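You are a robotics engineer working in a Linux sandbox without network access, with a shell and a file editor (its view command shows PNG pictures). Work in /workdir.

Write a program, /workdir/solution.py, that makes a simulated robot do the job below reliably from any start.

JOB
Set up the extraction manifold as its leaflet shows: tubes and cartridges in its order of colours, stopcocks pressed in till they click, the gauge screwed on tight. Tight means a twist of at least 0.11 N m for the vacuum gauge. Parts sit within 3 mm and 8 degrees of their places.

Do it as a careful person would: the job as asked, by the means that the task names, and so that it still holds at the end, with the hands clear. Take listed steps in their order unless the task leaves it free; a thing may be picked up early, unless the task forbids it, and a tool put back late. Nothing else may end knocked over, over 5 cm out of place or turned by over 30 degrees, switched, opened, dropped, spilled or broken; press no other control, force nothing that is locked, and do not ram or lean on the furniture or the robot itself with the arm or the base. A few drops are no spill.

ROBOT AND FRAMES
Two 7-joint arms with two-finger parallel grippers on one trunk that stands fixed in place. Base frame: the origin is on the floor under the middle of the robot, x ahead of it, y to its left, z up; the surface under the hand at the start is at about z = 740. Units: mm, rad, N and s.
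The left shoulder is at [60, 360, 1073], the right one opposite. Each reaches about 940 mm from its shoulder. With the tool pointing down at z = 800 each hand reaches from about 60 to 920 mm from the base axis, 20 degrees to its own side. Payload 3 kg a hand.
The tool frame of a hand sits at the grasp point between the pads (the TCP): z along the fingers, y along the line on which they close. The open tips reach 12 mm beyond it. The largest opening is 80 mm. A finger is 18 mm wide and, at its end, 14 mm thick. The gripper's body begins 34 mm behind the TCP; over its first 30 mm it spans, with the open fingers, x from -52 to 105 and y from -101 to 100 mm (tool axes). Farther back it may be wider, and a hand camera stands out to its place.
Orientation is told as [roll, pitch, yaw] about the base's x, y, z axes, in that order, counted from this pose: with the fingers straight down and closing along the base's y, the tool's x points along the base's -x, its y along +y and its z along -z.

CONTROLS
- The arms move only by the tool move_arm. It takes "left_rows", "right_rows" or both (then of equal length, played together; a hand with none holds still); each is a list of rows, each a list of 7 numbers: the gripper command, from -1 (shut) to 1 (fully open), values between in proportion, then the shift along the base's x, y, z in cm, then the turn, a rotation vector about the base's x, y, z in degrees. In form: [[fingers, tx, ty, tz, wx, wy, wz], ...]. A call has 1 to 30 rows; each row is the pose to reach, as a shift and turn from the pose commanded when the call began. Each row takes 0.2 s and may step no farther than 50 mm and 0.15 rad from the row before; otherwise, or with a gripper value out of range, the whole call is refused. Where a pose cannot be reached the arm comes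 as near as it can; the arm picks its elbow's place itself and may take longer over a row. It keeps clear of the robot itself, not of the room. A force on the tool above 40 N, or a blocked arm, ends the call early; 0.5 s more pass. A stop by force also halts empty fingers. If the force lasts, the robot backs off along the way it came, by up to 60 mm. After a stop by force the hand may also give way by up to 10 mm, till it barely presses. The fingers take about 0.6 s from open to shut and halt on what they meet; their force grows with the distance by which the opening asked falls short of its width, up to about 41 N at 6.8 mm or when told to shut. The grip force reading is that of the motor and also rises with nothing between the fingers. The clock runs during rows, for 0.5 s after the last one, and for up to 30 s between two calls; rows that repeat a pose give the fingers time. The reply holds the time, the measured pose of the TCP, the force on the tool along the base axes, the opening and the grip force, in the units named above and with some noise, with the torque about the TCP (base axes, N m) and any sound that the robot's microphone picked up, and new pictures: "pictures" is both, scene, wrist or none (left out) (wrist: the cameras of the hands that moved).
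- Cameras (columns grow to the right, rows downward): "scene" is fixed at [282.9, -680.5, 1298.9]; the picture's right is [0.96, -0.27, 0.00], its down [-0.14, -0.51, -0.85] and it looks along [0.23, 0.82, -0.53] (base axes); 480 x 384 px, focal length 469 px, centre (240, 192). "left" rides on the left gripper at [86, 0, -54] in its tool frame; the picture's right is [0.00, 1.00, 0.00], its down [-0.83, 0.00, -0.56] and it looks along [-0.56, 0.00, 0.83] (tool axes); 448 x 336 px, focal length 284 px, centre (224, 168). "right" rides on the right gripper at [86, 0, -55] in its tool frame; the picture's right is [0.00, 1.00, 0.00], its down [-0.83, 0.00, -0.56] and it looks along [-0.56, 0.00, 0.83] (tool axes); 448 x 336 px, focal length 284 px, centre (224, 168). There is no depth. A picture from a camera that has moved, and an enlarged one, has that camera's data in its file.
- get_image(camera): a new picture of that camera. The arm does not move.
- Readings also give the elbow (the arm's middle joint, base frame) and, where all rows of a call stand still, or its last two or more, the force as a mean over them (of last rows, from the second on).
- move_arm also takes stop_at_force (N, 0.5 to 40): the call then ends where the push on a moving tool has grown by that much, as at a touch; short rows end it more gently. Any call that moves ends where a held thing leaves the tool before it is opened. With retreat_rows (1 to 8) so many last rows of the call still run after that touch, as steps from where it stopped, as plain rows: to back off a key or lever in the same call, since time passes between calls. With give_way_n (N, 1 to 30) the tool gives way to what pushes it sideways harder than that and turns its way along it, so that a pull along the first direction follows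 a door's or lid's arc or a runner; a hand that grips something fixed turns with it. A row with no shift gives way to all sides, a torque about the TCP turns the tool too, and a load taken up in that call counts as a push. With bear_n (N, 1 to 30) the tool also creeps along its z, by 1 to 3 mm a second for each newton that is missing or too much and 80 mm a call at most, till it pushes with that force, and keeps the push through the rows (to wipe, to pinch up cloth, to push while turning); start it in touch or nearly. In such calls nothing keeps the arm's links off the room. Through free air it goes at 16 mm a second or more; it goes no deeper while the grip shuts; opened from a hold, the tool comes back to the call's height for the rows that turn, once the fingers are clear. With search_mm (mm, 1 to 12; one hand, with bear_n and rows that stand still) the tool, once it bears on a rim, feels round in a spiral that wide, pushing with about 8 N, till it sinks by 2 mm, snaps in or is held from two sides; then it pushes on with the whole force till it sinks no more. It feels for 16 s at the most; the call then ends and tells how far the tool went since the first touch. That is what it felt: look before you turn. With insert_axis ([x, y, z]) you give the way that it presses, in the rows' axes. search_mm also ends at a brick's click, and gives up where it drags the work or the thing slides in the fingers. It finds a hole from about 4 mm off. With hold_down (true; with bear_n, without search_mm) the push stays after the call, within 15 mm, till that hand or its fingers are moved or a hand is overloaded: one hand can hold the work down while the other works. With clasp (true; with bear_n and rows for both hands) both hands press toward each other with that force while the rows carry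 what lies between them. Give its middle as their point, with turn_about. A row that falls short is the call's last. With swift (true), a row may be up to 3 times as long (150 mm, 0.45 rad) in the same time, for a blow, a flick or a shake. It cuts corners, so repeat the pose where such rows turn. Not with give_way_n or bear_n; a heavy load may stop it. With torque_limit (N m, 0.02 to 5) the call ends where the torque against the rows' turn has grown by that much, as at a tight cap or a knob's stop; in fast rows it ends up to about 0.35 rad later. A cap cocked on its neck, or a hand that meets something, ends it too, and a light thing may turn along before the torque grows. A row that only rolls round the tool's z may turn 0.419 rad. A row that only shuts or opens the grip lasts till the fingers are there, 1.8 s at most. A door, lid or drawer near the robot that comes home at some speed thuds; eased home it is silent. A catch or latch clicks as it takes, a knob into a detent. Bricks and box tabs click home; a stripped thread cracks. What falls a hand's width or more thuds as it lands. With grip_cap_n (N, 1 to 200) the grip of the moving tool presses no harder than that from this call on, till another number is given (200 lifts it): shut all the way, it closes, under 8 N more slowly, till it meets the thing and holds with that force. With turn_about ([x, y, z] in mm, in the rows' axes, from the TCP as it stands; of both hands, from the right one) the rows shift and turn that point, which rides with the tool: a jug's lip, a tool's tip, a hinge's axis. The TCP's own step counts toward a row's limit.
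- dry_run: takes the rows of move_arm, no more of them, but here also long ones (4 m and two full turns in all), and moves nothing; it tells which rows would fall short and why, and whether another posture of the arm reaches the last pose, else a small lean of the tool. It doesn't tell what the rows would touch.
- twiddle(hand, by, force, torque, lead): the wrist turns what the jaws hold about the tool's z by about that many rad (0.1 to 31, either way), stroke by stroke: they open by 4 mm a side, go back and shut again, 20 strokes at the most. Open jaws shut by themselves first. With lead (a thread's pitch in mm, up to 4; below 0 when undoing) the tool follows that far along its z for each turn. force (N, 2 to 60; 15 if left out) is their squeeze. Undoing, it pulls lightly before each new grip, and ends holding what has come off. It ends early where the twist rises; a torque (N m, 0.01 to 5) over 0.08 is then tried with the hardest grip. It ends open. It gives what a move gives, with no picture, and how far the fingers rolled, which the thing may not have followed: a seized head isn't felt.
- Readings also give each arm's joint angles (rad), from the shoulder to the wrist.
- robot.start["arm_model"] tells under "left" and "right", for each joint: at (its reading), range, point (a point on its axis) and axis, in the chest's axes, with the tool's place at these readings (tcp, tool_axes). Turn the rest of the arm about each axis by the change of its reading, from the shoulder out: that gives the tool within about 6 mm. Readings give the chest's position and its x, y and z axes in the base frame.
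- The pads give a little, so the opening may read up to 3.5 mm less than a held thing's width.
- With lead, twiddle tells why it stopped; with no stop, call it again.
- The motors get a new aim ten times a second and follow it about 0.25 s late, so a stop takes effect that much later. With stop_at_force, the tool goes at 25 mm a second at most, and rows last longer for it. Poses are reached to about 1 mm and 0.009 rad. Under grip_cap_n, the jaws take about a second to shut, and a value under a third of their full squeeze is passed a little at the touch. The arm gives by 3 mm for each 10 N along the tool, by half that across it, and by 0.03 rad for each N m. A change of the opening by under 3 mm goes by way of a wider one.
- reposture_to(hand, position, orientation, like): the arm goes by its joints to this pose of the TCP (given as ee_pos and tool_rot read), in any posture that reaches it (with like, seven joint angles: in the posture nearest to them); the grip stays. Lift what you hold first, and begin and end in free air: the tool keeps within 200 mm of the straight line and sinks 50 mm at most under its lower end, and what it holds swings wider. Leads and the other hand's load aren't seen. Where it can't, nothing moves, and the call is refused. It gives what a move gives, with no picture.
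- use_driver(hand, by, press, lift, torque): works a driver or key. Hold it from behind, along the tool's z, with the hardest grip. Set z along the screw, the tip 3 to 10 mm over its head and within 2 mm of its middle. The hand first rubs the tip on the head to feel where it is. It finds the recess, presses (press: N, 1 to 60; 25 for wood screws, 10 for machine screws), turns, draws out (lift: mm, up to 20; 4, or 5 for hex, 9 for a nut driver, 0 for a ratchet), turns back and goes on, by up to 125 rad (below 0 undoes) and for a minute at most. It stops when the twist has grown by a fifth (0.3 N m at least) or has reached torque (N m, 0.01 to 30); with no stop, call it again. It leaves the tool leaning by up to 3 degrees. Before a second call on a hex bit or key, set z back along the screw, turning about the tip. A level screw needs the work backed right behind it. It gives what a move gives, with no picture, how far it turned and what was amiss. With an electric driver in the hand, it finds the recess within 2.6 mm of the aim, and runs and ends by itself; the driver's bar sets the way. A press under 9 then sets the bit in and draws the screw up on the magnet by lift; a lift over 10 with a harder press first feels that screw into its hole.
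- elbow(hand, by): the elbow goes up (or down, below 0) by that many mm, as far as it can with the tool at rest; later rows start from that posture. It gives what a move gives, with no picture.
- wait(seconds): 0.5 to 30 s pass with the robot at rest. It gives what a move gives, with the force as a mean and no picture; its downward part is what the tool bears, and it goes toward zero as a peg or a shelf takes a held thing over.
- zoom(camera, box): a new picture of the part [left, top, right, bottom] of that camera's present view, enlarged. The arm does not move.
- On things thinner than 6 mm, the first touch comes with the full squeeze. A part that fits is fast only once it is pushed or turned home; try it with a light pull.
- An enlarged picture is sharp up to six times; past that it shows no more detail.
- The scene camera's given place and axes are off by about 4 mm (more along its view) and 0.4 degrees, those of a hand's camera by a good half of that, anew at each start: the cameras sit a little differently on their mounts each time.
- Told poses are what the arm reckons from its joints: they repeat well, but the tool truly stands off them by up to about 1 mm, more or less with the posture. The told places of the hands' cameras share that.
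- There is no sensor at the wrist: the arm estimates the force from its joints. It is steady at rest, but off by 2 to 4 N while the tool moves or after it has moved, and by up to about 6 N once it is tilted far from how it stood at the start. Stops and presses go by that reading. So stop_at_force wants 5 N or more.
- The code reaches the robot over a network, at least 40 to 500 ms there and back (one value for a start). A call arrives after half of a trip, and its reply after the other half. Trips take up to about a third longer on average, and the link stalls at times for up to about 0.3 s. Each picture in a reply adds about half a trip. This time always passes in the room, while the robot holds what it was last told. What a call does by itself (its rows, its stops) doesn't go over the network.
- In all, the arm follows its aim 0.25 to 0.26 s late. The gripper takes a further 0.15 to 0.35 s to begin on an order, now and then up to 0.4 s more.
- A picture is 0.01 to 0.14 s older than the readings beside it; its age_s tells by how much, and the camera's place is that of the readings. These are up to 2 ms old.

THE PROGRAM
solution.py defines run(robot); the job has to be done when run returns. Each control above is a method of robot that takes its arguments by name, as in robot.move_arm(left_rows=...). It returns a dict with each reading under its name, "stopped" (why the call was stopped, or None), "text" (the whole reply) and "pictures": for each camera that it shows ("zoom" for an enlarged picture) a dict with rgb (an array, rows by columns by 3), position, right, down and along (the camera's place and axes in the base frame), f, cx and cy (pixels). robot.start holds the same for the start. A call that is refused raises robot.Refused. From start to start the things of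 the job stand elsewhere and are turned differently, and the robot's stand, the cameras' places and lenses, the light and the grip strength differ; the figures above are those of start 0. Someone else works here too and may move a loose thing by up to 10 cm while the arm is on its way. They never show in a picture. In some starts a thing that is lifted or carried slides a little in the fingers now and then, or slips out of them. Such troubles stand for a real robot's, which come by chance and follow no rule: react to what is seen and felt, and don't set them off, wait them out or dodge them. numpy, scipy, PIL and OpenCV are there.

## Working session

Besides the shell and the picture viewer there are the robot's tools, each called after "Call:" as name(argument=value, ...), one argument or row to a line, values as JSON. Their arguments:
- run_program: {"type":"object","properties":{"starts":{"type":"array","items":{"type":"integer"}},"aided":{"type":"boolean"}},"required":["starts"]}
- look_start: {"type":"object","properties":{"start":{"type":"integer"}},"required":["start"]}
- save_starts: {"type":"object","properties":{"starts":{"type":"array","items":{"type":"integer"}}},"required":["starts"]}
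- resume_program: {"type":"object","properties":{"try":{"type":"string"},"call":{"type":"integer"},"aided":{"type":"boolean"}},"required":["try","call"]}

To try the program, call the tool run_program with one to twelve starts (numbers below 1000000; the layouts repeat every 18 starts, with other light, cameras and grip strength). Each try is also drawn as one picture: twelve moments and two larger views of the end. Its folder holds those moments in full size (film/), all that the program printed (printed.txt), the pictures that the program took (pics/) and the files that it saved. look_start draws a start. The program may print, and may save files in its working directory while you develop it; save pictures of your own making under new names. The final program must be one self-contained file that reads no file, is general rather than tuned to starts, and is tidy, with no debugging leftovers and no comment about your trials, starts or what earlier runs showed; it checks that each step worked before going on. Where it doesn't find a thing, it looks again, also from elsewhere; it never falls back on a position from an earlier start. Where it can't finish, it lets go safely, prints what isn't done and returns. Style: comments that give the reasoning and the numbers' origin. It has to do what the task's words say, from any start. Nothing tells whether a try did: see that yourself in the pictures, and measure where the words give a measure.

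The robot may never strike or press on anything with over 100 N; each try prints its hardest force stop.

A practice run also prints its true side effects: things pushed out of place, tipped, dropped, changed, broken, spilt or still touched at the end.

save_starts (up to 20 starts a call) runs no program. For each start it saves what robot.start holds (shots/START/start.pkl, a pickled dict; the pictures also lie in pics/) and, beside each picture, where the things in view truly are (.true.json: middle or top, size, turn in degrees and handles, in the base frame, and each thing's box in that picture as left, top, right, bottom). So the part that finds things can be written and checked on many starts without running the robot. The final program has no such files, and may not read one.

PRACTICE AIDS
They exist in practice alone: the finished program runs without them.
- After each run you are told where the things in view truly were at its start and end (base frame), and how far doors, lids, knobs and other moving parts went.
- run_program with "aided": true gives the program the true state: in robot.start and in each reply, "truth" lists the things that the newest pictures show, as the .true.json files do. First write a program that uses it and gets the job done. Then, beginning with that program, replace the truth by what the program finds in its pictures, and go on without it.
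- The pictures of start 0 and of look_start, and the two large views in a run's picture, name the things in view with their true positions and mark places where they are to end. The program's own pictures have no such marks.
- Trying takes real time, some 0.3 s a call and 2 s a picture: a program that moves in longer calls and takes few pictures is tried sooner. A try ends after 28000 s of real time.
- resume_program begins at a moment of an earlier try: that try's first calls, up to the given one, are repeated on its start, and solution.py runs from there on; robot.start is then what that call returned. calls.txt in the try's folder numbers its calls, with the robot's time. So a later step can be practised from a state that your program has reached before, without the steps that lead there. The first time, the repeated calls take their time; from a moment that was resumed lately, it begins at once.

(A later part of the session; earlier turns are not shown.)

```bash
cd /workdir && cat src/d_arm.py src/e_bench.py
```

```text
# --------------------------------------------------------------------------------------------------
# An arm: its hand's bulk, its reach, its moves and its camera
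# --------------------------------------------------------------------------------------------------

# The hand camera in the tool frame, as told; its axes are right, down and along.
MOUNT = pose((86, 0, -54.5), axes((-0.5625, 0, 0.8268), Y))
POSTURE = np.array([0.3, 0.0, 0.0, 2.0, 0.0, 1.2, 0.0])        # elbow up, all joints far from their ends


def fingers(gap):
    """Pad, slanted shank and root of both fingers, in the tool frame."""
    solids = []
    for side in (-1, 1):
        for x, inner, outer, z in ((9, 0, 15, (-5.5, 12.2)), (10, 7, 21, (-15, -5.5)), (10.5, 10, 26.5, (-34, -15))):
            solids.append(box((-x, x), (side * (gap / 2 + inner), side * (gap / 2 + outer)), z))
    return solids


def finger_skin(gap):
    """Points on both fingers. The shank slants out from 16 to 26.5 mm and is set back behind the pad."""
    points = []
    for z in (12.2, 9, 6, 3, 0, -3, -5.5, -6, -9, -12, -15, -19, -23, -28, -34):
        half, inner, outer = (9, 0, 15) if z >= -5.5 else (10.5, 7, np.interp(-z, (5.5, 23), (16, 26.5)))
        grid = np.stack(np.meshgrid(np.linspace(-half, half, 7), np.linspace(inner, outer, 6) + gap / 2, z), -1)
        points += [grid.reshape(-1, 3)] if z > 12 else [grid[[0, -1]].reshape(-1, 3), grid[:, [0, -1]].reshape(-1, 3)]
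    points = np.concatenate(points)
    return np.concatenate([points, points * (1, -1, 1)])


def finger_edges(gap):
    """Those edges of the dark finger ends that the hand's own camera sees."""
    shape = Shape()
    for side in (-1, 1):
        y = side * (gap / 2 + np.array([2.0, 2.5, 7.5, 8.4, 9.0, 9.72]))
        shape.line((8.75, y[5], -5), (8.75, y[5], 7), -side * Y, DARK, step=0.6)
        shape.line((7.3, y[1], 11.09), (7.3, y[4], 11.09), -Z, DARK, step=0.5)
        shape.line((-8.75, y[0], -5.4), (-8.75, y[2], -5.4), Z, DARK, step=0.5)
        shape.line((-7.5, y[3], -5.4), (7.5, y[3], -5.4), -side * Y, DARK, step=1)
    return shape


# The rest of the hand, measured in pictures that one hand took of the other: its body, the box at its
# side, the camera and its stalk, then the flange, the guiding grip and the wrist.
HAND = np.concatenate([solid.skin(step) for solid, step in (
    (box((-19, 19), (-102, 102), (-60, -34)), 9), (box((-32, 32), (-104, 104), (-112, -60)), 13),
    (box((-53, -30), (-18, 18), (-82, -44)), 9), (Solid(pose((95.5, 0, -66.5), MOUNT[:3, :3]), (12.5, 14, 12.5)), 9),
    (rod((30, 0, -95), (85, 0, -72), 8), 10), (rod((0, 0, -110), (0, 0, -170), 46), 18),
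    (rod((0, 0, -135), (-66, 66, -135), 26), 18), (rod((0, 0, -170), (0, 0, -280), 62), 22))])


class Arm:
    def __init__(self, robot, name):
        self.robot, self.name, self.side = robot, name, 1 if name == 'left' else -1
        model = robot.start['arm_model'][name]
        chest = pose(robot.start['chest position'], np.transpose(robot.start['chest axes']))
        self.model_joints, self.limits = np.array(model['at']), np.array(model['range'])
        self.pivots, self.hinges = carry(chest, model['point']), np.array(model['axis']) @ chest[:3, :3].T
        self.model_tool = chest @ pose(model['tcp'], np.transpose(model['tool_axes']))
        self.mount, self.white = MOUNT, np.full(3, 210.0)
        self.lens = robot.get_image(camera=name)['pictures'][name]
        self.opening = 80.0
        self.load, self.grip = None, None       # what the hand holds, and that thing's pose in the tool frame
        self.note(robot.start)

    def note(self, reply):
        self.reply = reply
        turn = Rotation.from_euler('xyz', reply[self.name + '_tool_rot']).as_matrix()
        self.tool = pose(reply[self.name + '_ee_pos'], turn @ DOWN)
        self.joints = np.array(reply[self.name + '_joint angles'])
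        self.gap, self.force = reply[self.name + '_finger_gap'], np.array(reply[self.name + '_contact_force'])
        return reply

    def kinematics(self, joints):
        """Tool poses, Jacobians and the joints' places for rows of joint angles."""
        T = np.tile(np.eye(4), (len(joints), 1, 1))
        hinges, pivots = [], []
        for k in range(7):
            hinges.append(T[:, :3, :3] @ self.hinges[k])
            pivots.append(T[:, :3, :3] @ self.pivots[k] + T[:, :3, 3])
            step = np.tile(np.eye(4), (len(joints), 1, 1))
            step[:, :3, :3] = Rotation.from_rotvec(
                np.outer(joints[:, k] - self.model_joints[k], self.hinges[k])).as_matrix()
            step[:, :3, 3] = self.pivots[k] - step[:, :3, :3] @ self.pivots[k]
            T = T @ step
        T = T @ self.model_tool
        hinges, pivots = np.stack(hinges, 2), np.stack(pivots, 2)
        return T, np.concatenate([np.cross(hinges, T[:, :3, 3:] - pivots, axis=1), 300 * hinges], 1), pivots

    def solve(self, goals, seed=POSTURE):
        """Joint angles for these tool poses, and how far each set stays from the joints' ends (rad).

        Damped least squares, with a radian counted as 300 mm. Where a pose is out of reach the
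        margin is negative. The last joint turns freely and is brought into its range at the end.
        """
        goals = np.asarray(goals)
        joints = np.broadcast_to(seed, (len(goals), 7)).copy()
        low, high = self.limits[:6].T
        for k in range(40):
            T, J, _ = self.kinematics(joints)
            turn = Rotation.from_matrix(goals[:, :3, :3] @ T[:, :3, :3].transpose(0, 2, 1)).as_rotvec()
            miss = np.concatenate([goals[:, :3, 3] - T[:, :3, 3], 300 * turn], 1)
            ease = np.zeros_like(joints)
            if k < 30:
                ease[:, :6] = (np.maximum(low + 0.5 - joints[:, :6], 0) - np.maximum(joints[:, :6] - high + 0.5, 0)) / 2
                ease[:, 2] -= 0.1 * joints[:, 2]
            rest = miss - np.einsum('nij,nj->ni', J, ease)
            push = np.linalg.solve(J @ J.transpose(0, 2, 1) + 20.0 ** 2 * np.eye(6), rest[..., None])
            step = ease + (J.transpose(0, 2, 1) @ push)[..., 0]
            joints += step / np.maximum(np.abs(step[:, :6]).max(1, keepdims=True) / 0.3, 1)
            joints[:, :6] = np.clip(joints[:, :6], low, high)
        middle = self.limits[6].mean()
        joints[:, 6] = middle + wrapped(joints[:, 6] - middle, 2 * np.pi)
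        margin = np.minimum(joints - self.limits[:, 0], self.limits[:, 1] - joints).min(1)
        return joints, np.where(np.linalg.norm(miss, axis=1) < 1, margin, -1.0)

    def forearm(self, joints):
        """Points along the underside of the forearm, which is 65 mm in radius, for rows of joint angles."""
        pivots = self.kinematics(joints)[2]
        shares = np.linspace(0, 1, 8)[:, None, None]
        middle = pivots[:, None, None, :, 5] * (1 - shares) + pivots[:, None, None, :, 3] * shares
        return (middle + 65 * unit([-Z, X - Z, -X - Z, Y - Z, -Y - Z, X, Y, -X, -Y])).reshape(len(joints), -1, 3)

    def rows(self, poses):
        """Rows to these poses, counted from where the tool stands."""
        return [[self.opening / 40 - 1, *(T[:3, 3] - self.tool[:3, 3]) / 10,
                 *np.degrees(rotvec(T[:3, :3] @ self.tool[:3, :3].T))] for T in poses]

    def move(self, *goals, step=45.0, opening=None, hold=0, **options):
        """Straight moves through the goals. Returns why the arm was stopped, or None."""
        if opening is not None:
            self.opening = float(min(opening, 80))
        poses, last = [], self.tool
        for goal in goals:
            shift, turn = goal[:3, 3] - last[:3, 3], rotvec(goal[:3, :3] @ last[:3, :3].T)
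            count = int(max(np.linalg.norm(shift) / step, np.linalg.norm(turn) / 0.135)) + 1
            poses += [nudged(last, np.r_[shift, np.degrees(turn)] * k / count, last[:3, 3])
                      for k in range(1, count + 1)]
            last = goal
        poses += [last] * hold
        # 23 rows turn by less than half a turn, which keeps the rotation vectors unambiguous.
        for k in range(0, len(poses), 23):
            self.note(self.robot.move_arm(**{self.name + '_rows': self.rows(poses[k:k + 23])}, **options))
            if self.reply['stopped']:
                return self.reply['stopped']
        return None

    def swing(self, goal, joints):
        """Goes by the joints, in free air."""
        turn = Rotation.from_matrix(goal[:3, :3] @ DOWN).as_euler('xyz')
        self.note(self.robot.reposture_to(hand=self.name, position=goal[:3, 3].tolist(), orientation=turn.tolist(),
                                          like=joints.tolist()))

    def off(self, goal):
        """How far the tool is from a pose, in mm; a degree counts as 2 mm."""
        turn = np.degrees(np.linalg.norm(rotvec(goal[:3, :3] @ self.tool[:3, :3].T)))
        return max(np.linalg.norm(goal[:3, 3] - self.tool[:3, 3]), 2 * turn)

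    def calibrate(self, pictures):
        """Finds how the camera truly sits on its mount from where it shows the open fingers."""
        views = [View(picture, MOUNT, np.full(3, np.percentile(picture['rgb'], 95))) for picture in pictures]
        T, _ = fit(finger_edges(self.gap), pose(), views, 7, (3, 3, 3, 0.25, 0.25, 0.25), pivot=MOUNT[:3, 3], rounds=4)
        self.mount = inverse(T) @ MOUNT

    def view(self, picture):
        return View(picture, self.tool @ self.mount, self.white, [s.at(self.tool) for s in fingers(self.gap)])

    def look(self, points=None):
        """A picture from this hand, enlarged to the points if there are any."""
        if points is None:
            return self.view(self.robot.get_image(camera=self.name)['pictures'][self.name])
        size = np.array(self.lens['rgb'].shape[1::-1], float)
        pixels = self.view(self.lens).pixels(points)
        half = size / 2 * np.clip((np.ptp(pixels, axis=0) / size).max(), 1 / 6, 1)      # sharp up to six times
        middle = np.clip((pixels.max(0) + pixels.min(0)) / 2, half, size - half)
        zoom = self.robot.zoom(camera=self.name, box=np.r_[middle - half, middle + half].tolist())
        return self.view(zoom['pictures']['zoom'])


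# --------------------------------------------------------------------------------------------------
# What stands on the bench, and how a hand gets to it
# --------------------------------------------------------------------------------------------------

class Trouble(Exception):
    """A step did not go as planned."""


class Thing:
    def __init__(self, kind, shape, colour=None):
        self.kind, self.shape, self.colour = kind, shape, colour
        self.name = f'{colour} {kind}' if colour else kind
        self.T = None                   # its pose, as long as that is known
        self.placed = False
        self.bulk = TANK_BULK if shape is TANK else shape.solids
        self.skin = np.concatenate([solid.skin(2.5 if self.small else 8) for solid in self.bulk])

    @property
    def small(self):
        return self.kind in ('stopcock', 'cartridge', 'tube')

    @property
    def upright(self):
        return angle(self.T[:3, 2], Z) < 25

    def solids(self):
        return [] if self.T is None else [solid.at(self.T) for solid in self.bulk]


class Bench:
    def __init__(self):
        self.tray, self.leaflet = Thing('tray', TRAY), Thing('leaflet', LEAFLET)
        self.tank, self.carrier = Thing('tank', TANK), Thing('carrier', CARRIER)
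        self.lid, self.gauge = Thing('lid', LID), Thing('gauge', GAUGE)
        self.tubes = [Thing('tube', TUBES[colour], colour) for colour in COLOURS]
        self.stopcocks = [Thing('stopcock', STOPCOCK) for _ in PLACES]
        self.cartridges = [Thing('cartridge', CARTRIDGES[colour], colour) for colour in COLOURS]
        self.parts = [self.carrier, *self.tubes, self.lid, *self.stopcocks, *self.cartridges, self.gauge]

    def floors(self):
        """The tray's floor and rim."""
        return self.tray.solids()[:5]

    def obstacles(self, but=()):
        things = [thing for thing in (self.leaflet, self.tank, *self.parts) if thing not in but]
        return self.tray.solids()[5:] + [solid for thing in things for solid in thing.solids()]

    def relief(self, margin, but=(), floor_margin=None):
        low = margin if floor_margin is None else floor_margin
        return Relief([solid.grown(margin) for solid in self.obstacles(but)]
                      + [solid.grown(low) for solid in self.floors()], TABLE + low)

    def ground(self, point):
        """The height of the table or the tray under a point, and how far the tray's rim is from it."""
        floor = self.floors()[0]
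        beyond = (np.abs(carry(inverse(floor.T), point)) - floor.half)[:2].max()
        return TABLE + (TRAY_DEPTH if beyond < 0 else 0), abs(beyond + 2.5)


class Grasps:
    """Ways to take a thing: tool poses, the thing's pose in the tool once the pads have squared it up,
    the widths that the fingers must pass and that they shut on, and a cost for each way."""

    def __init__(self, tools, grips, widths, shut, costs):
        self.tools, self.grips, self.widths, self.shut, self.costs = (
            tools, grips, *np.broadcast_arrays(widths, shut, costs))

    def __len__(self):
        return len(self.tools)

    def __getitem__(self, which):
        return Grasps(self.tools[which], self.grips[which], self.widths[which], self.shut[which], self.costs[which])


def poses(places, turns):
    T = np.tile(np.eye(4), (len(turns), 1, 1))
    T[:, :3, 3], T[:, :3, :3] = places, turns
    return T


def turned(order, *degrees):
    return Rotation.from_euler(order, np.column_stack(degrees), degrees=True).as_matrix()


def top_grasps(thing, point, width, yaws, leans=(0,)):
    """Grasps from above at a point of the thing. At yaw 0 the fingers close along its y."""
    yaw, lean = np.transpose(list(itertools.product(yaws, leans)))
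    local = poses(point, turned('ZY', yaw, lean) @ DOWN)
    return Grasps(thing.T @ local, np.linalg.inv(local), width, width, np.abs(lean) / 10)


# For the parts that may lie on their side: the barrel's radius, the stretch of it that the pads may
# hold, and where along it they should be for the part to be stood up.
BARRELS = {'stopcock': (7.0, (0, 25), (18, 23)), 'cartridge': (7.8, (0, 65), (44, 54)), 'tube': (8.0, (0, 100), (70, 90))}
PAD = box((-9.5, 9.5), (-99, 99), (-6, 12.7))           # all that lies between the pads, with 0.5 mm to spare
FINGER = box((-9.5, 9.5), (-99, 99), (-34, 12.7))


def side_grasps(thing, to_stand, random, count):
    """Random grasps on a lying part: fit to stand it up with, or else just to shift it with.

    A grasp is skewed about the upright, rolled about the part, and leans toward the part's top. In
    a skewed one the part swings square to the pads as they shut, unless they meet its two ends.
    """
    radius, stretch, stations = BARRELS[thing.kind]

    def draw(low, high, plain=0.0):
        return random.uniform(low, high, count) * (random.random(count) >= plain)

    if to_stand:
        skew, lean, station, aside = draw(-16, 16, 0.6), draw(-4, 48), draw(*stations), 0 * draw(0, 0)
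    else:
        skew, lean, station, aside = draw(-90, 90, 0.1), draw(-48, 48, 0.2), draw(*stretch), draw(-8, 8, 0.5)
    roll, depth, flip = draw(-18, 18, 0.5), 5.5 - draw(0, 3, 0.6), 180 * random.integers(2, size=count)
    axis = thing.T[:3, 2]
    across = unit(np.cross(Z, axis))
    lying = np.column_stack([axis, across, np.cross(axis, across)])
    # The pad is 18 by 17.7 mm with its middle 3.35 mm past the TCP. Its lowest corner goes `depth` under the axis.
    height = 9 * np.abs(np.sin(np.radians(lean))) + 8.85 * np.cos(np.radians(lean)) - depth

    def tools(skews, asides):
        rolled = lying @ turned('ZX', skews, roll)
        turns = rolled @ turned('YZ', lean, flip) @ DOWN
        middle = station[:, None] * axis + asides[:, None] * rolled[..., 1] + height[:, None] * rolled[..., 2]
        return poses(thing.T[:3, 3] + middle - 3.35 * turns[..., 2], turns)

    taken, grips = tools(skew, aside), np.linalg.inv(tools(0 * skew, 0 * aside)) @ thing.T
    skin = riding(np.linalg.inv(taken) @ thing.T, thing.skin)
    enter, leave = FINGER.span(skin, -taken[:, None, 2, :3] * (1, 0, 1))
    widths = 2 * np.where((enter < leave) & (leave > 0), np.abs(skin[..., 1]), 0).max(1)
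    ticks = np.arange(stretch[0] + 0.5, stretch[1])[:, None] * Z
    held = (PAD.distance(riding(grips, ticks)) < -0.5).sum(1)           # mm of the barrel between the pads
    costs = np.abs(roll) / 10 + (5.5 - depth) / 2 + np.abs(aside) / 6 + np.maximum(13 - held, 0) / 3
    if to_stand:
        squared = riding(grips, thing.skin)
        plain = ~((PAD.distance(squared) < 0) & (np.abs(squared[..., 1]) > radius + 0.3)).any(1)
        # The more it leans, the less the hand must tilt later; with the camera over the tip, that shows well.
        costs += np.abs(skew) / 6 + np.abs(lean - 40) / 20 + 1.5 * (grips[:, 0, 2] > 0)
        return Grasps(taken, grips, widths, 2 * radius, costs)[plain & (held >= 7)]
    costs += np.abs(skew) / 25 + np.abs(lean) / 40 + np.abs(station - np.mean(stretch)) / 15
    return Grasps(taken, grips, widths, 2 * radius, costs)[held >= 7]


def fingers_free(relief, tools, gaps):
    free, gaps = np.zeros(len(tools), bool), np.ceil(gaps)
    for gap in np.unique(gaps):
        free[gaps == gap] = relief.rise(tools[gaps == gap], finger_skin(gap)) < 0
    return free


SLACKS = (5.0, 3.0, 1.5)        # mm to spare on either side of a finger; the arm misses a pose by 1 mm


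def roomy(bench, grasps, but):
    """Those grasps for which the hand has room, with the opening that the room allows as their width."""
    grasps = grasps[bench.relief(SLACKS[-1], but, 0.8).rise(grasps.tools, finger_skin(16)[::7]) < 0]
    grasps = grasps[bench.relief(4, but).rise(grasps.tools, HAND) < 0]
    slacks = np.zeros(len(grasps))
    for slack in SLACKS:
        left = np.flatnonzero((slacks == 0) & (grasps.widths + 2 * slack <= 80))
        relief = bench.relief(slack, but, 0.8)
        for share in (1, 0.66, 0.33, 0):            # all along the fingers' way as they shut
            gaps = share * (grasps.widths[left] + 2 * slack) + (1 - share) * grasps.shut[left]
            left = left[fingers_free(relief, grasps.tools[left], gaps)]
        slacks[left] = slack
    grasps, slacks = grasps[slacks > 0], slacks[slacks > 0]
    grasps = Grasps(grasps.tools, grasps.grips, grasps.widths + 2 * slacks, grasps.shut, grasps.costs + 7.5 / slacks)
    return grasps[np.argsort(grasps.costs)]


def strain(arm, tools, relief):
    """A cost for each tool pose: none where the joints are far from their ends, infinite where the arm
    cannot take it, or not 40 mm above it, or not without its forearm coming near something."""
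    if not len(tools):
        return np.zeros(0)
    joints, margin = arm.solve(tools)
    margin = np.minimum(margin, arm.solve(pose(40 * Z) @ tools, joints)[1])
    forearm = arm.forearm(joints)
    free = (relief.under(forearm) < forearm[..., 2] - 15).all(1)
    return np.where(free & (margin > 0.06), 10 * np.maximum(0.4 - margin, 0), np.inf)


def route(arm, goal, relief, points, floor=0.0):
    """Tool poses that lead up, across and down to the goal, no higher than the relief demands.

    The tool turns as it would if the joints went straight to their goal, so that none runs into
    its end. Returns None if the arm cannot follow.
    """
    end = arm.solve([goal])[0][0]
    way = goal[:3, 3] - arm.tool[:3, 3]
    count = 4 * int(max(np.linalg.norm(way) / 44, np.abs(end - arm.joints)[[0, 4, 5, 6]].sum() / 0.2) + 1)
    shares = np.linspace(0, 1, count + 1)[:, None]
    joints = arm.joints + shares * (end - arm.joints)
    path = poses(arm.tool[:3, 3] + shares * way, arm.kinematics(joints)[0][:, :3, :3])
    if arm.off(pose(arm.tool[:3, 3], goal[:3, :3])) < 60:
        turn = rotvec(goal[:3, :3] @ arm.tool[:3, :3].T)
        path[:, :3, :3] = Rotation.from_rotvec(shares * turn).as_matrix() @ arm.tool[:3, :3]
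    path[0], path[-1] = arm.tool, goal
    heights = np.maximum(path[:, 2, 3] + np.maximum(relief.rise(path, points), 0), floor)
    needed = np.where(relief.rise(path, points) > 0, heights, 0)
    heights = np.maximum(heights, maximum_filter1d(needed, 9))           # every fourth pose is a row
    path[:, 2, 3] = np.minimum(np.maximum.accumulate(heights), np.maximum.accumulate(heights[::-1])[::-1])
    return [*path[::4], goal] if (arm.solve(path[4::4], joints[4::4])[1] > 0.01).all() else None
```

```bash
cd /workdir && cat src/f_hands.py dev.py
```

```text
# --------------------------------------------------------------------------------------------------
# Single acts: going somewhere, measuring a thing, picking it up, letting it go
# --------------------------------------------------------------------------------------------------

LEVEL = (5, 5, 0.3, 0.1, 0.1, 3)        # how a thing that stands on known ground may be off


def around(point, reach):
    return point + reach * np.array(list(itertools.product((-1, 1), (-1, 1), (0,))))


class Hands:
    def __init__(self, robot):
        self.bench, self.random = Bench(), np.random.default_rng(0)
        self.arms = self.left, self.right = Arm(robot, 'left'), Arm(robot, 'right')
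        self.parked = set()

    def travel(self, arm, goal, opening=None, floor=0.0):
        """Takes the tool to a pose, from above and with 12 mm to spare on the way."""
        for other in self.arms:
            if other is not arm and other not in self.parked:
                self.park(other)
        self.parked.discard(arm)
        self.go(arm, goal, opening, floor)

    def park(self, arm):
        self.go(arm, pose((330, 560 * arm.side, 1120), DOWN))
        self.parked.add(arm)

    def go(self, arm, goal, opening=None, floor=0.0):
        points = [HAND, finger_skin(arm.gap), finger_skin(opening or arm.gap)]
        points = np.concatenate(points + ([carry(arm.grip, arm.load.skin)] if arm.load else []))
        relief = self.bench.relief(12, [arm.load])
        path = route(arm, goal, relief, points, floor)
        stopped = arm.move(*path, opening=opening) if path else None
        if not stopped and arm.off(goal) > 8:
            # The joints take another way, high enough for it to stray: the leaflet reaches to z = 1005.
            high = pose((*goal[:2, 3], max(goal[2, 3], 1130)), goal[:3, :3])
            stopped = arm.move(pose((*arm.tool[:2, 3], max(arm.tool[2, 3], 1130)), arm.tool[:3, :3]))
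            if not stopped:
                arm.swing(high, arm.solve([high])[0][0])
                stopped = arm.move(goal, opening=opening)
        if stopped or arm.off(goal) > 8:
            raise Trouble(f'the {arm.name} hand did not get where it was going: {stopped}')

    def measure(self, thing, views, span=8.0):
        """Fits a thing anew near where it was. Returns whether it is there."""
        screens = self.bench.obstacles([thing])
        guess, shape = thing.T, thing.shape
        if thing.upright:
            turns = (0,) if thing.kind in ('tube', 'gauge', 'cartridge') else (-6, -3, 0, 3, 6)
            guess = search(shape, [guess @ pose(R=about(Z, turn)) for turn in turns], views, span, 2)[0][1]
            T, share = fit(shape, guess, views, 4, LEVEL, screens=screens)
        else:
            middle = carry(guess, middle_of(shape))
            guesses = [nudged(guess, np.r_[0, 0, 0, 0, 0, turn], middle) for turn in (-12, -6, 0, 6, 12)]
            T, share = fit_lying(shape, search(shape, guesses, views, span, 1.5)[0][1], views, 3, screens,
                                 self.bench.ground(middle)[1] > 45)
        print('   measured', thing.name, round(share, 2), (T - thing.T)[:3, 3].round(1), np.degrees(rotvec(T[:3, :3] @ thing.T[:3, :3].T)).round(1))
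        if share > 0.25:
            thing.T = T
        return share > 0.25

    def measure_grip(self, arm, view=None):
        """Fits the held thing in the hand, where it lies square between the pads but may have slid."""
        thing, guess = arm.load, arm.tool @ arm.grip
        view = view or arm.look(np.concatenate([carry(guess, thing.skin) + 5 * way for way in (X, Y, Z, -X, -Y, -Z)]))
        basis = axes(guess[:3, 2], np.cross(arm.tool[:3, 1], guess[:3, 2]))
        spread = (2, 0.4, 2, 0.7, 5, 15 if thing.kind == 'stopcock' else 0.7)
        T, share = fit(thing.shape, guess, [view], 4, spread, basis, pivot=carry(inverse(arm.grip), 3.35 * Z), rounds=4)
        print('   in hand', thing.name, round(share, 2), (basis.T @ (T - guess)[:3, 3]).round(1), np.degrees(basis.T @ rotvec(T[:3, :3] @ guess[:3, :3].T)).round(1))
        if share > 0.25:
            arm.grip = inverse(arm.tool) @ T
        return share > 0.25

    def choose(self, thing, grasps, places, arms, gap=None):
        """The best arm, grasp and place to put the thing, as (cost, arm, grasp, place), or None."""
        bench = self.bench
        grasps = roomy(bench, grasps, [thing])[:60]
        bare, near, wide = bench.relief(0, [thing]), bench.relief(1.5, [thing]), bench.relief(4, [thing])
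        best = None
        for arm in arms:
            costs = grasps.costs + strain(arm, grasps.tools, bare)
            if len(arms) == 1:          # the hand is over the thing already, and should not turn far
                costs += [arm.off(pose(arm.tool[:3, 3], tool[:3, :3])) / 30 for tool in grasps.tools]
            for k in np.argsort(costs)[:12]:
                if costs[k] >= (best[0] if best else np.inf):
                    break
                extra, place = self.best_place(arm, grasps.grips[k], grasps.shut[k] + 5, places, (bare, near, wide))
                if costs[k] + extra < (best[0] if best else np.inf):
                    best = (costs[k] + extra, arm, grasps[k:k + 1], place)
        return best

    def best_place(self, arm, grip, gap, places, reliefs):
        """The cost of the easiest of these places for a thing so held, and that place."""
        if places is None:
            return 0.0, None
        bare, near, wide = reliefs
        tools = places @ inverse(grip)
        free = np.flatnonzero((wide.rise(tools, HAND) < 0) & (near.rise(tools, finger_skin(gap)) < 0))
        costs = strain(arm, tools[free], bare)
        return (costs.min(), places[free[costs.argmin()]]) if len(free) else (np.inf, None)

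    def pick(self, thing, offer, places=None, squeeze=200):
        """Picks a thing up by one of the grasps that `offer` gives. Returns the arm and the place for it."""
        plan = self.choose(thing, offer(), places, self.arms)
        if not plan:
            raise Trouble(f'no hand has room to take the {thing.name}')
        _, arm, grasp, _ = plan
        self.travel(arm, shifted(grasp.tools[0], (60 if thing.small else 90) * Z), grasp.widths[0])
        middle = carry(thing.T, thing.skin).mean(0)
        if not self.measure(thing, [arm.look(around(middle, np.ptp(thing.skin, axis=0).max() / 2 + 12))]):
            thing.T = None
            raise Trouble(f'the {thing.name} is not where it was')
        plan = self.choose(thing, offer(), places, [arm])
        if not plan:
            raise Trouble(f'the {arm.name} hand has no room to take the {thing.name}')
        _, _, grasp, place = plan
        tool = grasp.tools[0]
        print('   grasp', arm.name, round(plan[0], 1), tool[:3, 2].round(2), grasp.widths.round(1), grasp.grips[0][:3, 2].round(2), grasp.grips[0][:3, 3].round(1))
        self.travel(arm, shifted(tool, 40 * Z), grasp.widths[0])
        if arm.move(shifted(tool, 22 * Z), step=12) or arm.move(tool, stop_at_force=9):
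            raise Trouble(f'the fingers met something on their way down to the {thing.name}')
        arm.move(tool, opening=0, hold=3, grip_cap_n=squeeze)
        say(arm, 'shut')
        if arm.gap < 3:
            raise Trouble(f'the fingers missed the {thing.name}')
        squared = arm.gap < grasp.shut[0] + 3
        arm.load, arm.grip = thing, grasp.grips[0] if squared else inverse(arm.tool) @ thing.T
        thing.T = arm.tool @ arm.grip
        if arm.move(shifted(arm.tool, 30 * Z), step=12):
            raise Trouble(f'the {thing.name} did not come up')
        return arm, place

    def let_go(self, arm, room=5.0):
        if arm.load:
            arm.load.T = arm.tool @ arm.grip
        arm.load = None
        arm.move(arm.tool, opening=arm.gap + 2 * room, hold=3)

    def locate(self, thing, view, point):
        """Fits a lying part in an enlarged picture that shows its colour at this point. Returns how well."""
        shape, screens = thing.shape, self.bench.obstacles([thing])
        height, rim = self.bench.ground(point)
        hits = search(shape, lying_poses(shape, np.r_[point[:2], height]), [view], 18, 2, 40)
        rivals = hits[:1] + [hit for hit in hits if angle(hit[1][:3, 2], hits[0][1][:3, 2]) > 40][:1]
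        fits = [(score, *fit_lying(shape, T, [view], 3, screens, rim > 45)) for score, T in rivals]
        score, T, share = max(fits, key=lambda hit: hit[0] + hit[2])
        print('   located', thing.name, round(score, 2), round(share, 2))
        return T, share

    def clear_spots(self, thing):
        """Level places on the tray, or on the table right of it, with nothing within 55 mm."""
        bench = self.bench
        grid = np.stack(np.meshgrid(np.arange(-155, 70, 20), np.arange(-470, 295, 20), [0]), -1).reshape(-1, 3)
        spots_ = carry(bench.tray.T, grid)
        spots_[:, 2], rims = np.transpose([bench.ground(spot) for spot in spots_])
        return spots_[(rims > 45) & (Relief([s.grown(55) for s in bench.obstacles([thing])], 0).under(spots_) == 0)]

    def shift(self, thing):
        """Lays a part down again where, and turned so that, a hand can take it and stand it up."""
        bench = self.bench
        arm, _ = self.pick(thing, lambda: side_grasps(thing, False, np.random.default_rng(2), 6000))
        middle, spots_ = carry(thing.T, middle_of(thing.shape)), self.clear_spots(thing)
        lowest = min(carry(thing.T, thing.skin)[:, 2].min(),
                     carry(thing.T @ inverse(arm.grip), finger_skin(arm.gap))[:, 2].min())
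        drops = np.array([nudged(thing.T, np.r_[(spot - middle)[:2], spot[2] + 1 - lowest, 0, 0, yaw], middle)
                          for spot in spots_ for yaw in range(0, 360, 30)])
        later = side_grasps(thing, True, np.random.default_rng(1), 300)
        later = drops @ inverse(later.grips[later.costs.argmin()])
        tools, bare, wide = drops @ inverse(arm.grip), bench.relief(0, [thing]), bench.relief(15, [thing], 2)
        free = np.flatnonzero((wide.rise(tools, HAND) < 0) & (wide.rise(later, HAND) < 0))
        costs = (strain(arm, tools[free], bare) + np.min([strain(a, later[free], bare) for a in self.arms], 0)
                 + np.linalg.norm(drops[free, :3, 3] - middle, axis=1) / 150)
        drop = drops[free[costs.argmin()]]
        print('   shift', len(spots_), len(free), costs.min().round(1), drop[:3, 3])
        tool = drop @ inverse(arm.grip)
        self.travel(arm, shifted(tool, 12 * Z))
        arm.move(tool, stop_at_force=8)
        self.let_go(arm)
        arm.move(shifted(arm.tool, 30 * Z), step=15)
        middle = carry(thing.T, middle_of(thing.shape))
        self.travel(arm, shifted(arm.tool, 60 * Z), 80)
        thing.T, share = self.locate(thing, arm.look(around(middle, 55)), middle)
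"""Development helpers: load src modules into one namespace."""
import glob, pickle, sys, json, time
for f in sorted(glob.glob('/workdir/src/*.py')): exec(compile(open(f).read(),f,'exec'))
from meas import sheet, ld
np.set_printoptions(suppress=True,precision=2,linewidth=170)
NOM=pose((86,0,-54.5),np.array([[0,1,0],[-.8268,0,-.5625],[-.5625,0,.8268]]).T)
NOM[:3,:3]=Rotation.from_matrix(NOM[:3,:3]).as_matrix()
def told(s,h): return pose(s[h+'_ee_pos'],Rotation.from_euler('xyz',s[h+'_tool_rot']).as_matrix()@DOWN)
def which(c,s): return min(['left','right'],key=lambda h:np.linalg.norm(np.array(s[h+'_ee_pos'])-c['position']))
def draw(view,items,scale=1,screens=()):
    im=cv2.resize(view.rgb,None,fx=scale,fy=scale,interpolation=cv2.INTER_CUBIC)
    for sh,T in items:
        e=sh.outline(carry(inverse(T),view.eye)); P=carry(T,e[:,0]); P=P[view.shows(P,screens)]
        for u in view.pixels(P)*scale-.5: cv2.circle(im,tuple(int(x*16) for x in u),14,(255,0,255),-1,cv2.LINE_AA,4)
    return im
def show(T): return f"{T[:3,3].round(2)} r{np.degrees(rotvec(T[:3,:3])).round(2)}"
def _pads(gap,yb=9.72,x=8.75,zt=12.0,zr=-5.4,rho=4.0,yr=8.4):
    s=Shape()
    for k in (-1,1):
        y=lambda d:k*(gap/2+d)
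        s.line((x,y(yb),-5),(x,y(yb),7),-k*Y,DARK,step=.6)
        m=unit([66,0,80])
        s.line(np.array([x-rho,y(2.5),zt-rho])+rho*m,np.array([x-rho,y(9),zt-rho])+rho*m,-Z,DARK,step=.5)
        s.line((-x,y(2),zr),(-x,y(7.5),zr),Z,DARK,step=.5)
        s.line((-7.5,y(yr),zr),(7.5,y(yr),zr),-k*Y,DARK,step=1)
    return s
def mounts(i):
    s=pickle.load(open(f'/workdir/shots/{i}/start.pkl','rb')); M={}
    for h in ['right','left']:
        c=s['pictures'][h]
        T,q=fit(_pads(s[h+'_finger_gap']),pose(),[View(c,NOM,np.percentile(c['rgb'],95)*np.ones(3))],7,(3,3,3,.25,.25,.25),pivot=NOM[:3,3],rounds=4)
        M[h]=inverse(T)@NOM
    return M
def vw(run,n,M,white=(210,210,210)):
    c,s=ld(run,n); h=which(c,s); return View(c,told(s,h)@M[h],white)
def asview(d,M=None,white=(210,210,210)):
    cam=d['tool']@M[d['hand']] if M else d['camera']
    v=View(d,cam,white,[Solid(*s) for s in d.get('screens',())]); v.hand=d.get('hand')
    if 'clear' in d: v.clear=d['clear']
    return v
def survey(i):
    f=[g for r in ('009','010','011') for g in glob.glob(f'/workdir/runs/{r}_start{i}/log.pkl')][0]
    log=pickle.load(open(f,'rb'))[0]; M={}
    for h in ['left','right']:
        d=log['views']['fing'+h]
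        T,q=fit(_pads(d['gap']),pose(),[View(d,NOM,np.percentile(d['rgb'],95)*np.ones(3))],7,(3,3,3,.25,.25,.25),pivot=NOM[:3,3],rounds=4)
        M[h]=inverse(T)@NOM
    log['M']=M
    log['V']={n:asview(d,M) for n,d in log['views'].items()}
    log['things']=lambda n:[t for t in log['truth'].values() if n in t['name']]
    return log
def survey2(i):
    s=survey(i); b=pickle.load(open(f'/workdir/tmp/big{i}.pkl','rb')); s.update(b); W={}
    P=np.concatenate([carry(b['tray'],[(-35+dx,-261+y,30) for dx in(-12,0,12) for y in(-42,0,42)]),carry(b['lid'],[(x,y,17.5) for x in(-30,30) for y in(-80,-50,50,80)])])
    for h,n in(('left','overL'),('right','overR')):
        v=s['V'][n]; W[h]=np.median(sample(v.rgb,v.pixels(P[v.shows(P)])),0)
    s['W']=W; s['V']={n:asview(d,s['M'],W[d['hand']]) for n,d in s['views'].items()}
    return s
def screens_of(s):
    K=s['tray']
    return [x.at(s['tank']) for x in TANK_BULK]+[x.at(s['leaflet']) for x in LEAFLET.solids]+[x.at(s['lid']) for x in LID.solids]+[x.at(s['carrier']) for x in CARRIER.solids]+[x.at(s['gauge']) for x in GAUGE.solids]+[x.at(K) for x in TRAY.solids[5:]]+[rod(carry(K,p),carry(K,p+100*Z),9) for p in RACK_PLACES]
def true_parts(i):
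    """lying parts from vision, corrected by the truth"""
    tr,hits=pickle.load(open(f'/workdir/tmp/hits{i}.pkl','rb')); parts=pickle.load(open(f'/workdir/tmp/parts{i}.pkl','rb')); out=[]
    for k,(t,(kind,T)) in enumerate(zip(tr,parts)):
        c=(5,0,8) if kind=='stopcock' else (0,0,29.5)
        if np.linalg.norm((carry(T,c)-t['centre'])[:2])>10 or kind!='stopcock':
            H=[h for h in hits[k] if np.linalg.norm((carry(h[2],c)-t['centre'])[:2])<8]; T2=max(H,key=lambda h:h[1])[2]
            if angle(T2[:3,2],T[:3,2])>30: T=T2
        a=T[:3,2]; a=unit(a*(1,1,0))*np.sin(np.radians(t['tilt']))+Z*np.cos(np.radians(t['tilt']))
        R=axes(a,T[:3,0]); out.append((kind,pose(np.array(t['centre'])-R@c,R)))
    return out
class FakeRobot:
    def __init__(s,start): s.start=start
    def get_image(s,camera): return s.start
def fake(i):
    """bench and arms for layout i, from the survey and the truth"""
    s=survey2(i); b=Bench(); K=pose(s['kit']); r=FakeRobot(s['start'])
    b.tray.T=K; b.tank.T=K.copy(); b.leaflet.T=s['leaflet']; b.lid.T=s['lid']; b.carrier.T=s['carrier']; b.gauge.T=s['gauge']
    sc=iter(b.stopcocks)
    for kind,T in true_parts(i):
        (next(sc) if kind=='stopcock' else [c for c in b.cartridges if c.colour==kind][0]).T=T
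    for t,p in zip(b.tubes,RACK_PLACES): t.T=K@pose(p)
    return b,[Arm(r,h) for h in('left','right')],s
```

```bash
cd /workdir && for f in x5.py x6.py x7.py x10.py x12.py; do echo "=== $f"; cat $f; done
```

```text
=== x5.py
import time as _t
def run(robot):
    L,Rr=Arm(robot,'left'),Arm(robot,'right')
    log={'start':robot.start,'views':{},'truth':{}}
    def truth(r):
        for t in r.get('truth') or []: log['truth'][(t['name'],tuple(t['centre']))]=t
    truth(robot.start)
    def shot(a,name,pts=None,box_=None):
        if box_ is not None: v=a.zoom(box_)
        elif pts is None:
            r=robot.get_image(camera=a.name); truth(r); v=a.view(r['pictures'][a.name])
        else: v=a.look(pts)
        d=vdump(v); d.update(hand=a.name,tool=a.tool,gap=a.gap); log['views'][name]=d
        return v
    def aim(a,eye,way,rolls=range(0,360,30)):
        C=[pose(eye,axes(way,about(Z,r)@Y))@inverse(MOUNT) for r in rolls]
        j,m=a.solve(C)
        cost=np.abs(j-a.joints).max(1)+10*np.maximum(.3-m,0)
        k=cost.argmin(); T=C[k]
        t0=a.reply['time']
        rot=Rotation.from_matrix(T[:3,:3]@DOWN).as_euler('xyz')
        try:
            a.note(robot.reposture_to(hand=a.name,position=T[:3,3].tolist(),orientation=rot.tolist(),like=j[k].tolist()))
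            print(a.name,'rep',round(a.reply['time']-t0,1),'dq',cost[k].round(2),'err',(a.tool-T)[:3,3].round(1),(a.joints-j[k]).round(2),extra(a.reply),file=open('log.txt','a'))
        except robot.Refused as e:
            print('refused',e); a.move(T)
    aim(L,(520,280,1260),-Z,[0]); Rr.note(L.reply)
    aim(Rr,(520,-200,1260),-Z,[0]); L.note(Rr.reply)
    shot(L,'overL'); shot(Rr,'overR')
    tank=[t for t in log['truth'].values() if 'tank' in t['name']][0]
    kit=np.array([tank['centre'][0],tank['centre'][1]+29,746.]); log['kit']=kit
    for a in (L,Rr):
        a.move(a.tool,opening=40,hold=3); shot(a,'fing'+a.name,box_=[112,168,336,336]); a.move(a.tool,opening=80,hold=2)
    L.note(Rr.reply)
    aim(Rr,kit+(-60,-300,430),-Z); vA=shot(Rr,'A')
    done=set()
    def closeups(a,v,pre,test):
        for k,t in log['truth'].items():
            c=np.array(t['centre'])
            if k not in done and any(n in t['name'] for n in('cartr','stopc','gauge')) and test(c-kit) and v.shows([c],margin=15)[0]:
                done.add(k); r=25 if 'cartr' not in t['name'] else 50
                shot(a,f'{pre}_{len(done)}',c+r*np.array([[1,1,0],[-1,-1,0],[1,-1,0],[-1,1,0]]))
    closeups(Rr,vA,'A',lambda c:c[1]<-120 or (c[0]<-44 and c[1]<0))
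    aim(Rr,(350,-420,1200),(.56,0,-.83),[0]); L.note(Rr.reply)
    aim(L,kit+(60,40,400),-Z); vB=shot(L,'B')
    closeups(L,vB,'B',lambda c:True)
    aim(L,kit+(-130,60,400),(.7,-.1,-.6),[0]); v=shot(L,'leaf')
    shot(L,'leafz',box_=[84,126,364,336])
    keep('log',log)
=== x6.py
def run(robot):
    L,Rr=Arm(robot,'left'),Arm(robot,'right')
    def tr(n):
        r=robot.get_image(camera='scene'); o=[(t['centre'],t['yaw'],t['tilt']) for t in r['truth'] if n in t['name']]; print('   truth',n,o); return o
    K=np.array([550,108,746.]); YAW=about(Z,-90)@DOWN
    Rr.move(pose((300,-500,1120),DOWN)); L.note(Rr.reply)
    P=lambda x,y,z,R=YAW:pose(K+(x,y,z),R)
    L.move(P(-41.5,0,250),opening=30,hold=1); say(L,'hover')
    L.move(P(-41.5,0,145)); L.look(K+np.array([[-70,-30,133],[0,30,133]]))
    L.move(P(-41.5,0,118),stop_at_force=10); say(L,'down')
    L.move(L.tool,opening=0,hold=3); say(L,'shut'); print(L.reply['left_moment'])
    L.move(P(-41.5,0,138),step=5,hold=3); say(L,'lifted'); print(L.reply['left_moment']); tr('tank')
    L.move(P(-41.5,0,200),step=20,hold=3); say(L,'lifted'); print(L.reply['left_moment']); tr('tank')
    L.move(P(-41.5,150,200),P(-41.5,0,200),step=30,hold=3); say(L,'moved'); print(L.reply['left_moment']); tr('tank')
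    L.move(P(-41.5,0,130),step=20)
    L.move(P(-41.5,0,110),stop_at_force=12); say(L,'set'); tr('tank')
    L.move(L.tool,opening=30,hold=3); L.move(P(-41.5,0,250)); say(L,'off'); t=tr('tank')
    K=np.array([t[0][0][0],t[0][0][1]+29,746.])
    # carrier
    C=np.array([460,338,746.])
    L.move(pose(C+(0,0,250),YAW),pose(C+(0,0,130),YAW)); L.move(pose(C+(0,0,108),YAW),stop_at_force=10); say(L,'at post')
    L.move(L.tool,opening=0,hold=3); say(L,'shut')
    L.move(pose(C+(0,0,265),YAW),step=25,hold=2); say(L,'lifted'); L.move(P(0,0,265),hold=1); L.look()
    L.move(P(0,0,230),stop_at_force=8); say(L,'in'); L.move(P(0,0,130),step=15); say(L,'in'); L.move(P(0,0,105),stop_at_force=8); say(L,'down'); tr('carrier')
    L.move(L.tool,opening=20,hold=3); L.move(P(0,0,260)); tr('carrier'); L.look(K+np.array([[-60,-110,100],[60,110,100]]))
    # tubes
    for k,j in enumerate((2,0,3,1)):
        B=np.array([550,108,746.])+RACK_PLACES[j]
        L.move(pose(B+(0,0,260),YAW),pose(B+(0,0,120),YAW),opening=26); L.move(pose(B+(0,0,98),YAW),stop_at_force=10); say(L,'at tube')
        L.move(L.tool,opening=0,hold=3,grip_cap_n=20); say(L,'shut')
        L.move(pose(B+(0,0,135),YAW),step=15); L.move(pose(B+(0,0,245),YAW),P(0,PLACES[k],245),P(0,PLACES[k],175),hold=1)
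        if k==0: L.look()
        L.move(P(0,PLACES[k],95),stop_at_force=8); say(L,'down')
        L.move(L.tool,opening=21,hold=3); say(L,'open'); L.move(P(0,PLACES[k],260))
    tr('tube'); L.look(K+np.array([[-60,-110,100],[60,110,100]]))
    # lid
    C=np.array([585,338,746.])
    L.move(pose(C+(0,0,260),DOWN),pose(C+(0,0,60),DOWN),opening=30); L.move(pose(C+(0,0,34),DOWN),stop_at_force=10); say(L,'at lid')
    L.move(L.tool,opening=0,hold=3,grip_cap_n=200); say(L,'shut')
    L.move(pose(C+(0,0,190),DOWN),step=25,hold=2); say(L,'lifted'); L.move(P(0,0,190,DOWN),P(0,0,175,DOWN),hold=1); L.look()
    L.move(P(0,0,150,DOWN),stop_at_force=8); say(L,'down')
    L.move(L.tool,opening=30,hold=3); L.move(P(0,0,260,DOWN)); tr('lid'); tr('tank'); L.look()
=== x7.py
def tr(robot,*names):
    r=robot.get_image(camera='scene')
    print('   truth',[(t['name'][:9],t['centre'],t['yaw'],t['tilt']) for t in r['truth'] if any(n in t['name'] for n in names)])
def setup(robot):
    H=Hands(robot); b=H.bench; L,Rr=H.arms
    b.tray.T=pose((550,108,746)); b.tank.T=pose((540,108,746))
    b.leaflet.T=pose((550+150,108,740)); b.gauge.T=pose((335,186,740))
    for a in H.arms:
        a.note(L.reply)
        a.move(shifted(a.tool,40*Z),opening=80,hold=2); a.calibrate([robot.get_image(camera=a.name)['pictures'][a.name]]); print((a.mount-MOUNT)[:3,3])
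    return H,b,L,Rr
def locate(H,arm,thing,p):
    H.travel(arm,pose(np.r_[p,746+230],axes(-Z,Y))@inverse(MOUNT),80)
    v=arm.look(around(np.r_[p,750],55)); g=H.bench.ground(np.r_[p,750])[0]
    hits=search(thing.shape,lying_poses(thing.shape,np.r_[p,g]),[v],14,2)
    thing.T=hits[0][1]; H.measure(thing,[v])
def run(robot):
    H,b,L,Rr=setup(robot)
    H.travel(L,pose((540,200,1150),axes(-Z,Y))@inverse(MOUNT),80); v=L.look()
    b.lid.T=pose((513,347,746),about(Z,-9))
    L.white=Rr.white=np.median(sample(v.rgb,v.pixels(carry(b.lid.T,[(x,y,17.5) for x in(-30,30) for y in(-80,-50,50,80)]))),0); print(L.white)
    v=L.look(); H.measure(b.lid,[v]); H.measure(b.tank,[v])
    H.travel(L,pose((540,108,1050),axes(-Z,Y))@inverse(MOUNT),80); H.measure(b.tank,[L.look()])
    seat=b.tank.T@pose(128*Z)
    arm,place=H.pick(b.lid,lambda:top_grasps(b.lid,(0,0,34),14,(0,180)),np.array([seat,seat@pose(R=about(Z,180))])+pose(20*Z)-np.eye(4))
    place=shifted(place,-20*Z)
    H.travel(arm,shifted(place,25*Z)@inverse(arm.grip)); H.measure_grip(arm)
    arm.move(shifted(place,12*Z)@inverse(arm.grip),step=10); say(arm,'over')
    arm.move(shifted(place,-5*Z)@inverse(arm.grip),stop_at_force=10); say(arm,'lid down'); print((arm.tool@arm.grip-place)[:3,3])
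    H.let_go(arm); arm.move(shifted(arm.tool,80*Z)); b.lid.T=place; H.measure(b.lid,[arm.look()]); tr(robot,'lid','tank')
    s=b.stopcocks[0]; locate(H,L,s,(319,15))
    ports=np.array([b.lid.T@pose((0,y,17.5),about(Z,a)) for y in(69,-69) for a in range(0,360,15)])
    arm,place=H.pick(s,lambda:side_grasps(s,True,np.random.default_rng(1),1500),ports)
    arm.move(shifted(arm.tool,40*Z)); H.measure_grip(arm)
    H.travel(arm,shifted(place,20*Z)@inverse(arm.grip)); say(arm,'hover'); print(place[:3,3]); H.measure_grip(arm); arm.look()
    arm.move(shifted(place,11*Z)@inverse(arm.grip),step=8); say(arm,'over')
    for z in (8,6,4,3,2,1,0,-1):
        st=arm.move(shifted(place,z*Z)@inverse(arm.grip),hold=2,stop_at_force=12); say(arm,f'z{z}'); print('      at',(arm.tool@arm.grip-place)[:3,3])
        if st: break
    arm.look(around(place[:3,3]+10*Z,25)); tr(robot,'stopc')
=== x10.py
def restore(robot):
    H=Hands(robot); b=H.bench; L,Rr=H.arms
    b.tray.T=pose((550,108,746)); b.tank.T=pose((540.3,108,746)); b.lid.T=pose((541.45,107.7,873.3))
    b.leaflet.T=pose((694,108,740),about(Z,-1.7)); b.gauge.T=pose((338,186,743))
    L.mount=shifted(MOUNT,(-1.68,2.15,2.79)); Rr.mount=shifted(MOUNT,(-2.53,-1.9,3.26)); L.white=Rr.white=np.array([180,176.5,169.5]); H.parked.add(Rr)
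    return H,b,L,Rr
def run(robot):
    H,b,L,Rr=restore(robot); s=b.stopcocks[0]; s.T=pose((541.1,136.8,890.8),about(Z,180))
    c=b.cartridges[2]; p=np.array([459,221,750.]); c.T,_=H.locate(c,L.look(around(p,55)),p)
    b.cartridges[0].T=pose((474,116,755),axes((.34,.94,.04),Z))@pose(-29.5*Z)
    H.shift(c)
    seats=np.array([s.T@pose((0,0,25),about(Z,a)) for a in range(0,360,15)])
    arm,place=H.pick(c,lambda:side_grasps(c,True,np.random.default_rng(1),1500),seats)
    arm.move(shifted(arm.tool,40*Z)); H.measure_grip(arm)
    H.travel(arm,shifted(place,20*Z)@inverse(arm.grip)); say(arm,'hover'); print(place[:3,3]); H.measure_grip(arm); arm.look()
    arm.move(shifted(place,11*Z)@inverse(arm.grip),step=8); say(arm,'over')
    for z in (7,4,2,1,0,-1,-2,-3):
        st=arm.move(shifted(place,z*Z)@inverse(arm.grip),hold=2,stop_at_force=10); say(arm,f'z{z}'); print('      at',(arm.tool@arm.grip-place)[:3,3])
        if st or 'snap' in arm.reply['text']: break
    arm.look(around(place[:3,3]+10*Z,35)); tr(robot,'cartr')
    H.let_go(arm,3); arm.move(shifted(arm.tool,-25*unit(arm.tool[:3,2]*(1,1,0))),step=10); tr(robot,'cartr'); arm.look()
    # gauge
    g=b.gauge; stud=b.tank.T@pose((0,-143,82))
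    arm,place=H.pick(g,lambda:top_grasps(g,(0,0,34),40,range(0,360,30)),np.array([stud@pose(R=about(Z,a)) for a in range(0,360,30)]))
    print(place); H.measure_grip(arm)
    tool=pose(place[:3,3]+34*Z,about(Z,90+20)@DOWN)
    H.travel(arm,shifted(tool,60*Z)); arm.look(); arm.move(shifted(tool,15*Z),step=15); arm.look()
=== x12.py
def run(robot):
    A=Arm(robot,'right'); A.opening=50; stud=np.array([540.3,-35.,828])
    def T(yaw,z=855): return pose((*stud[:2],z),about(Z,90+yaw)@DOWN)
    for k in range(22):
        A.move(T(20),opening=48)
        A.note(robot.twiddle(hand='right',by=.7,force=15,torque=.2,lead=1.0)); print(f"[{A.reply['time']}] yaw {wrapped(heading(A.tool[:3,0])-270):.0f} z {A.tool[2,3]} gap {A.gap}",extra(A.reply),end=' '); tr(robot,'gauge')
    A.move(shifted(A.tool,50*Z),opening=50); A.look(around(stud+20*Z,40))
```

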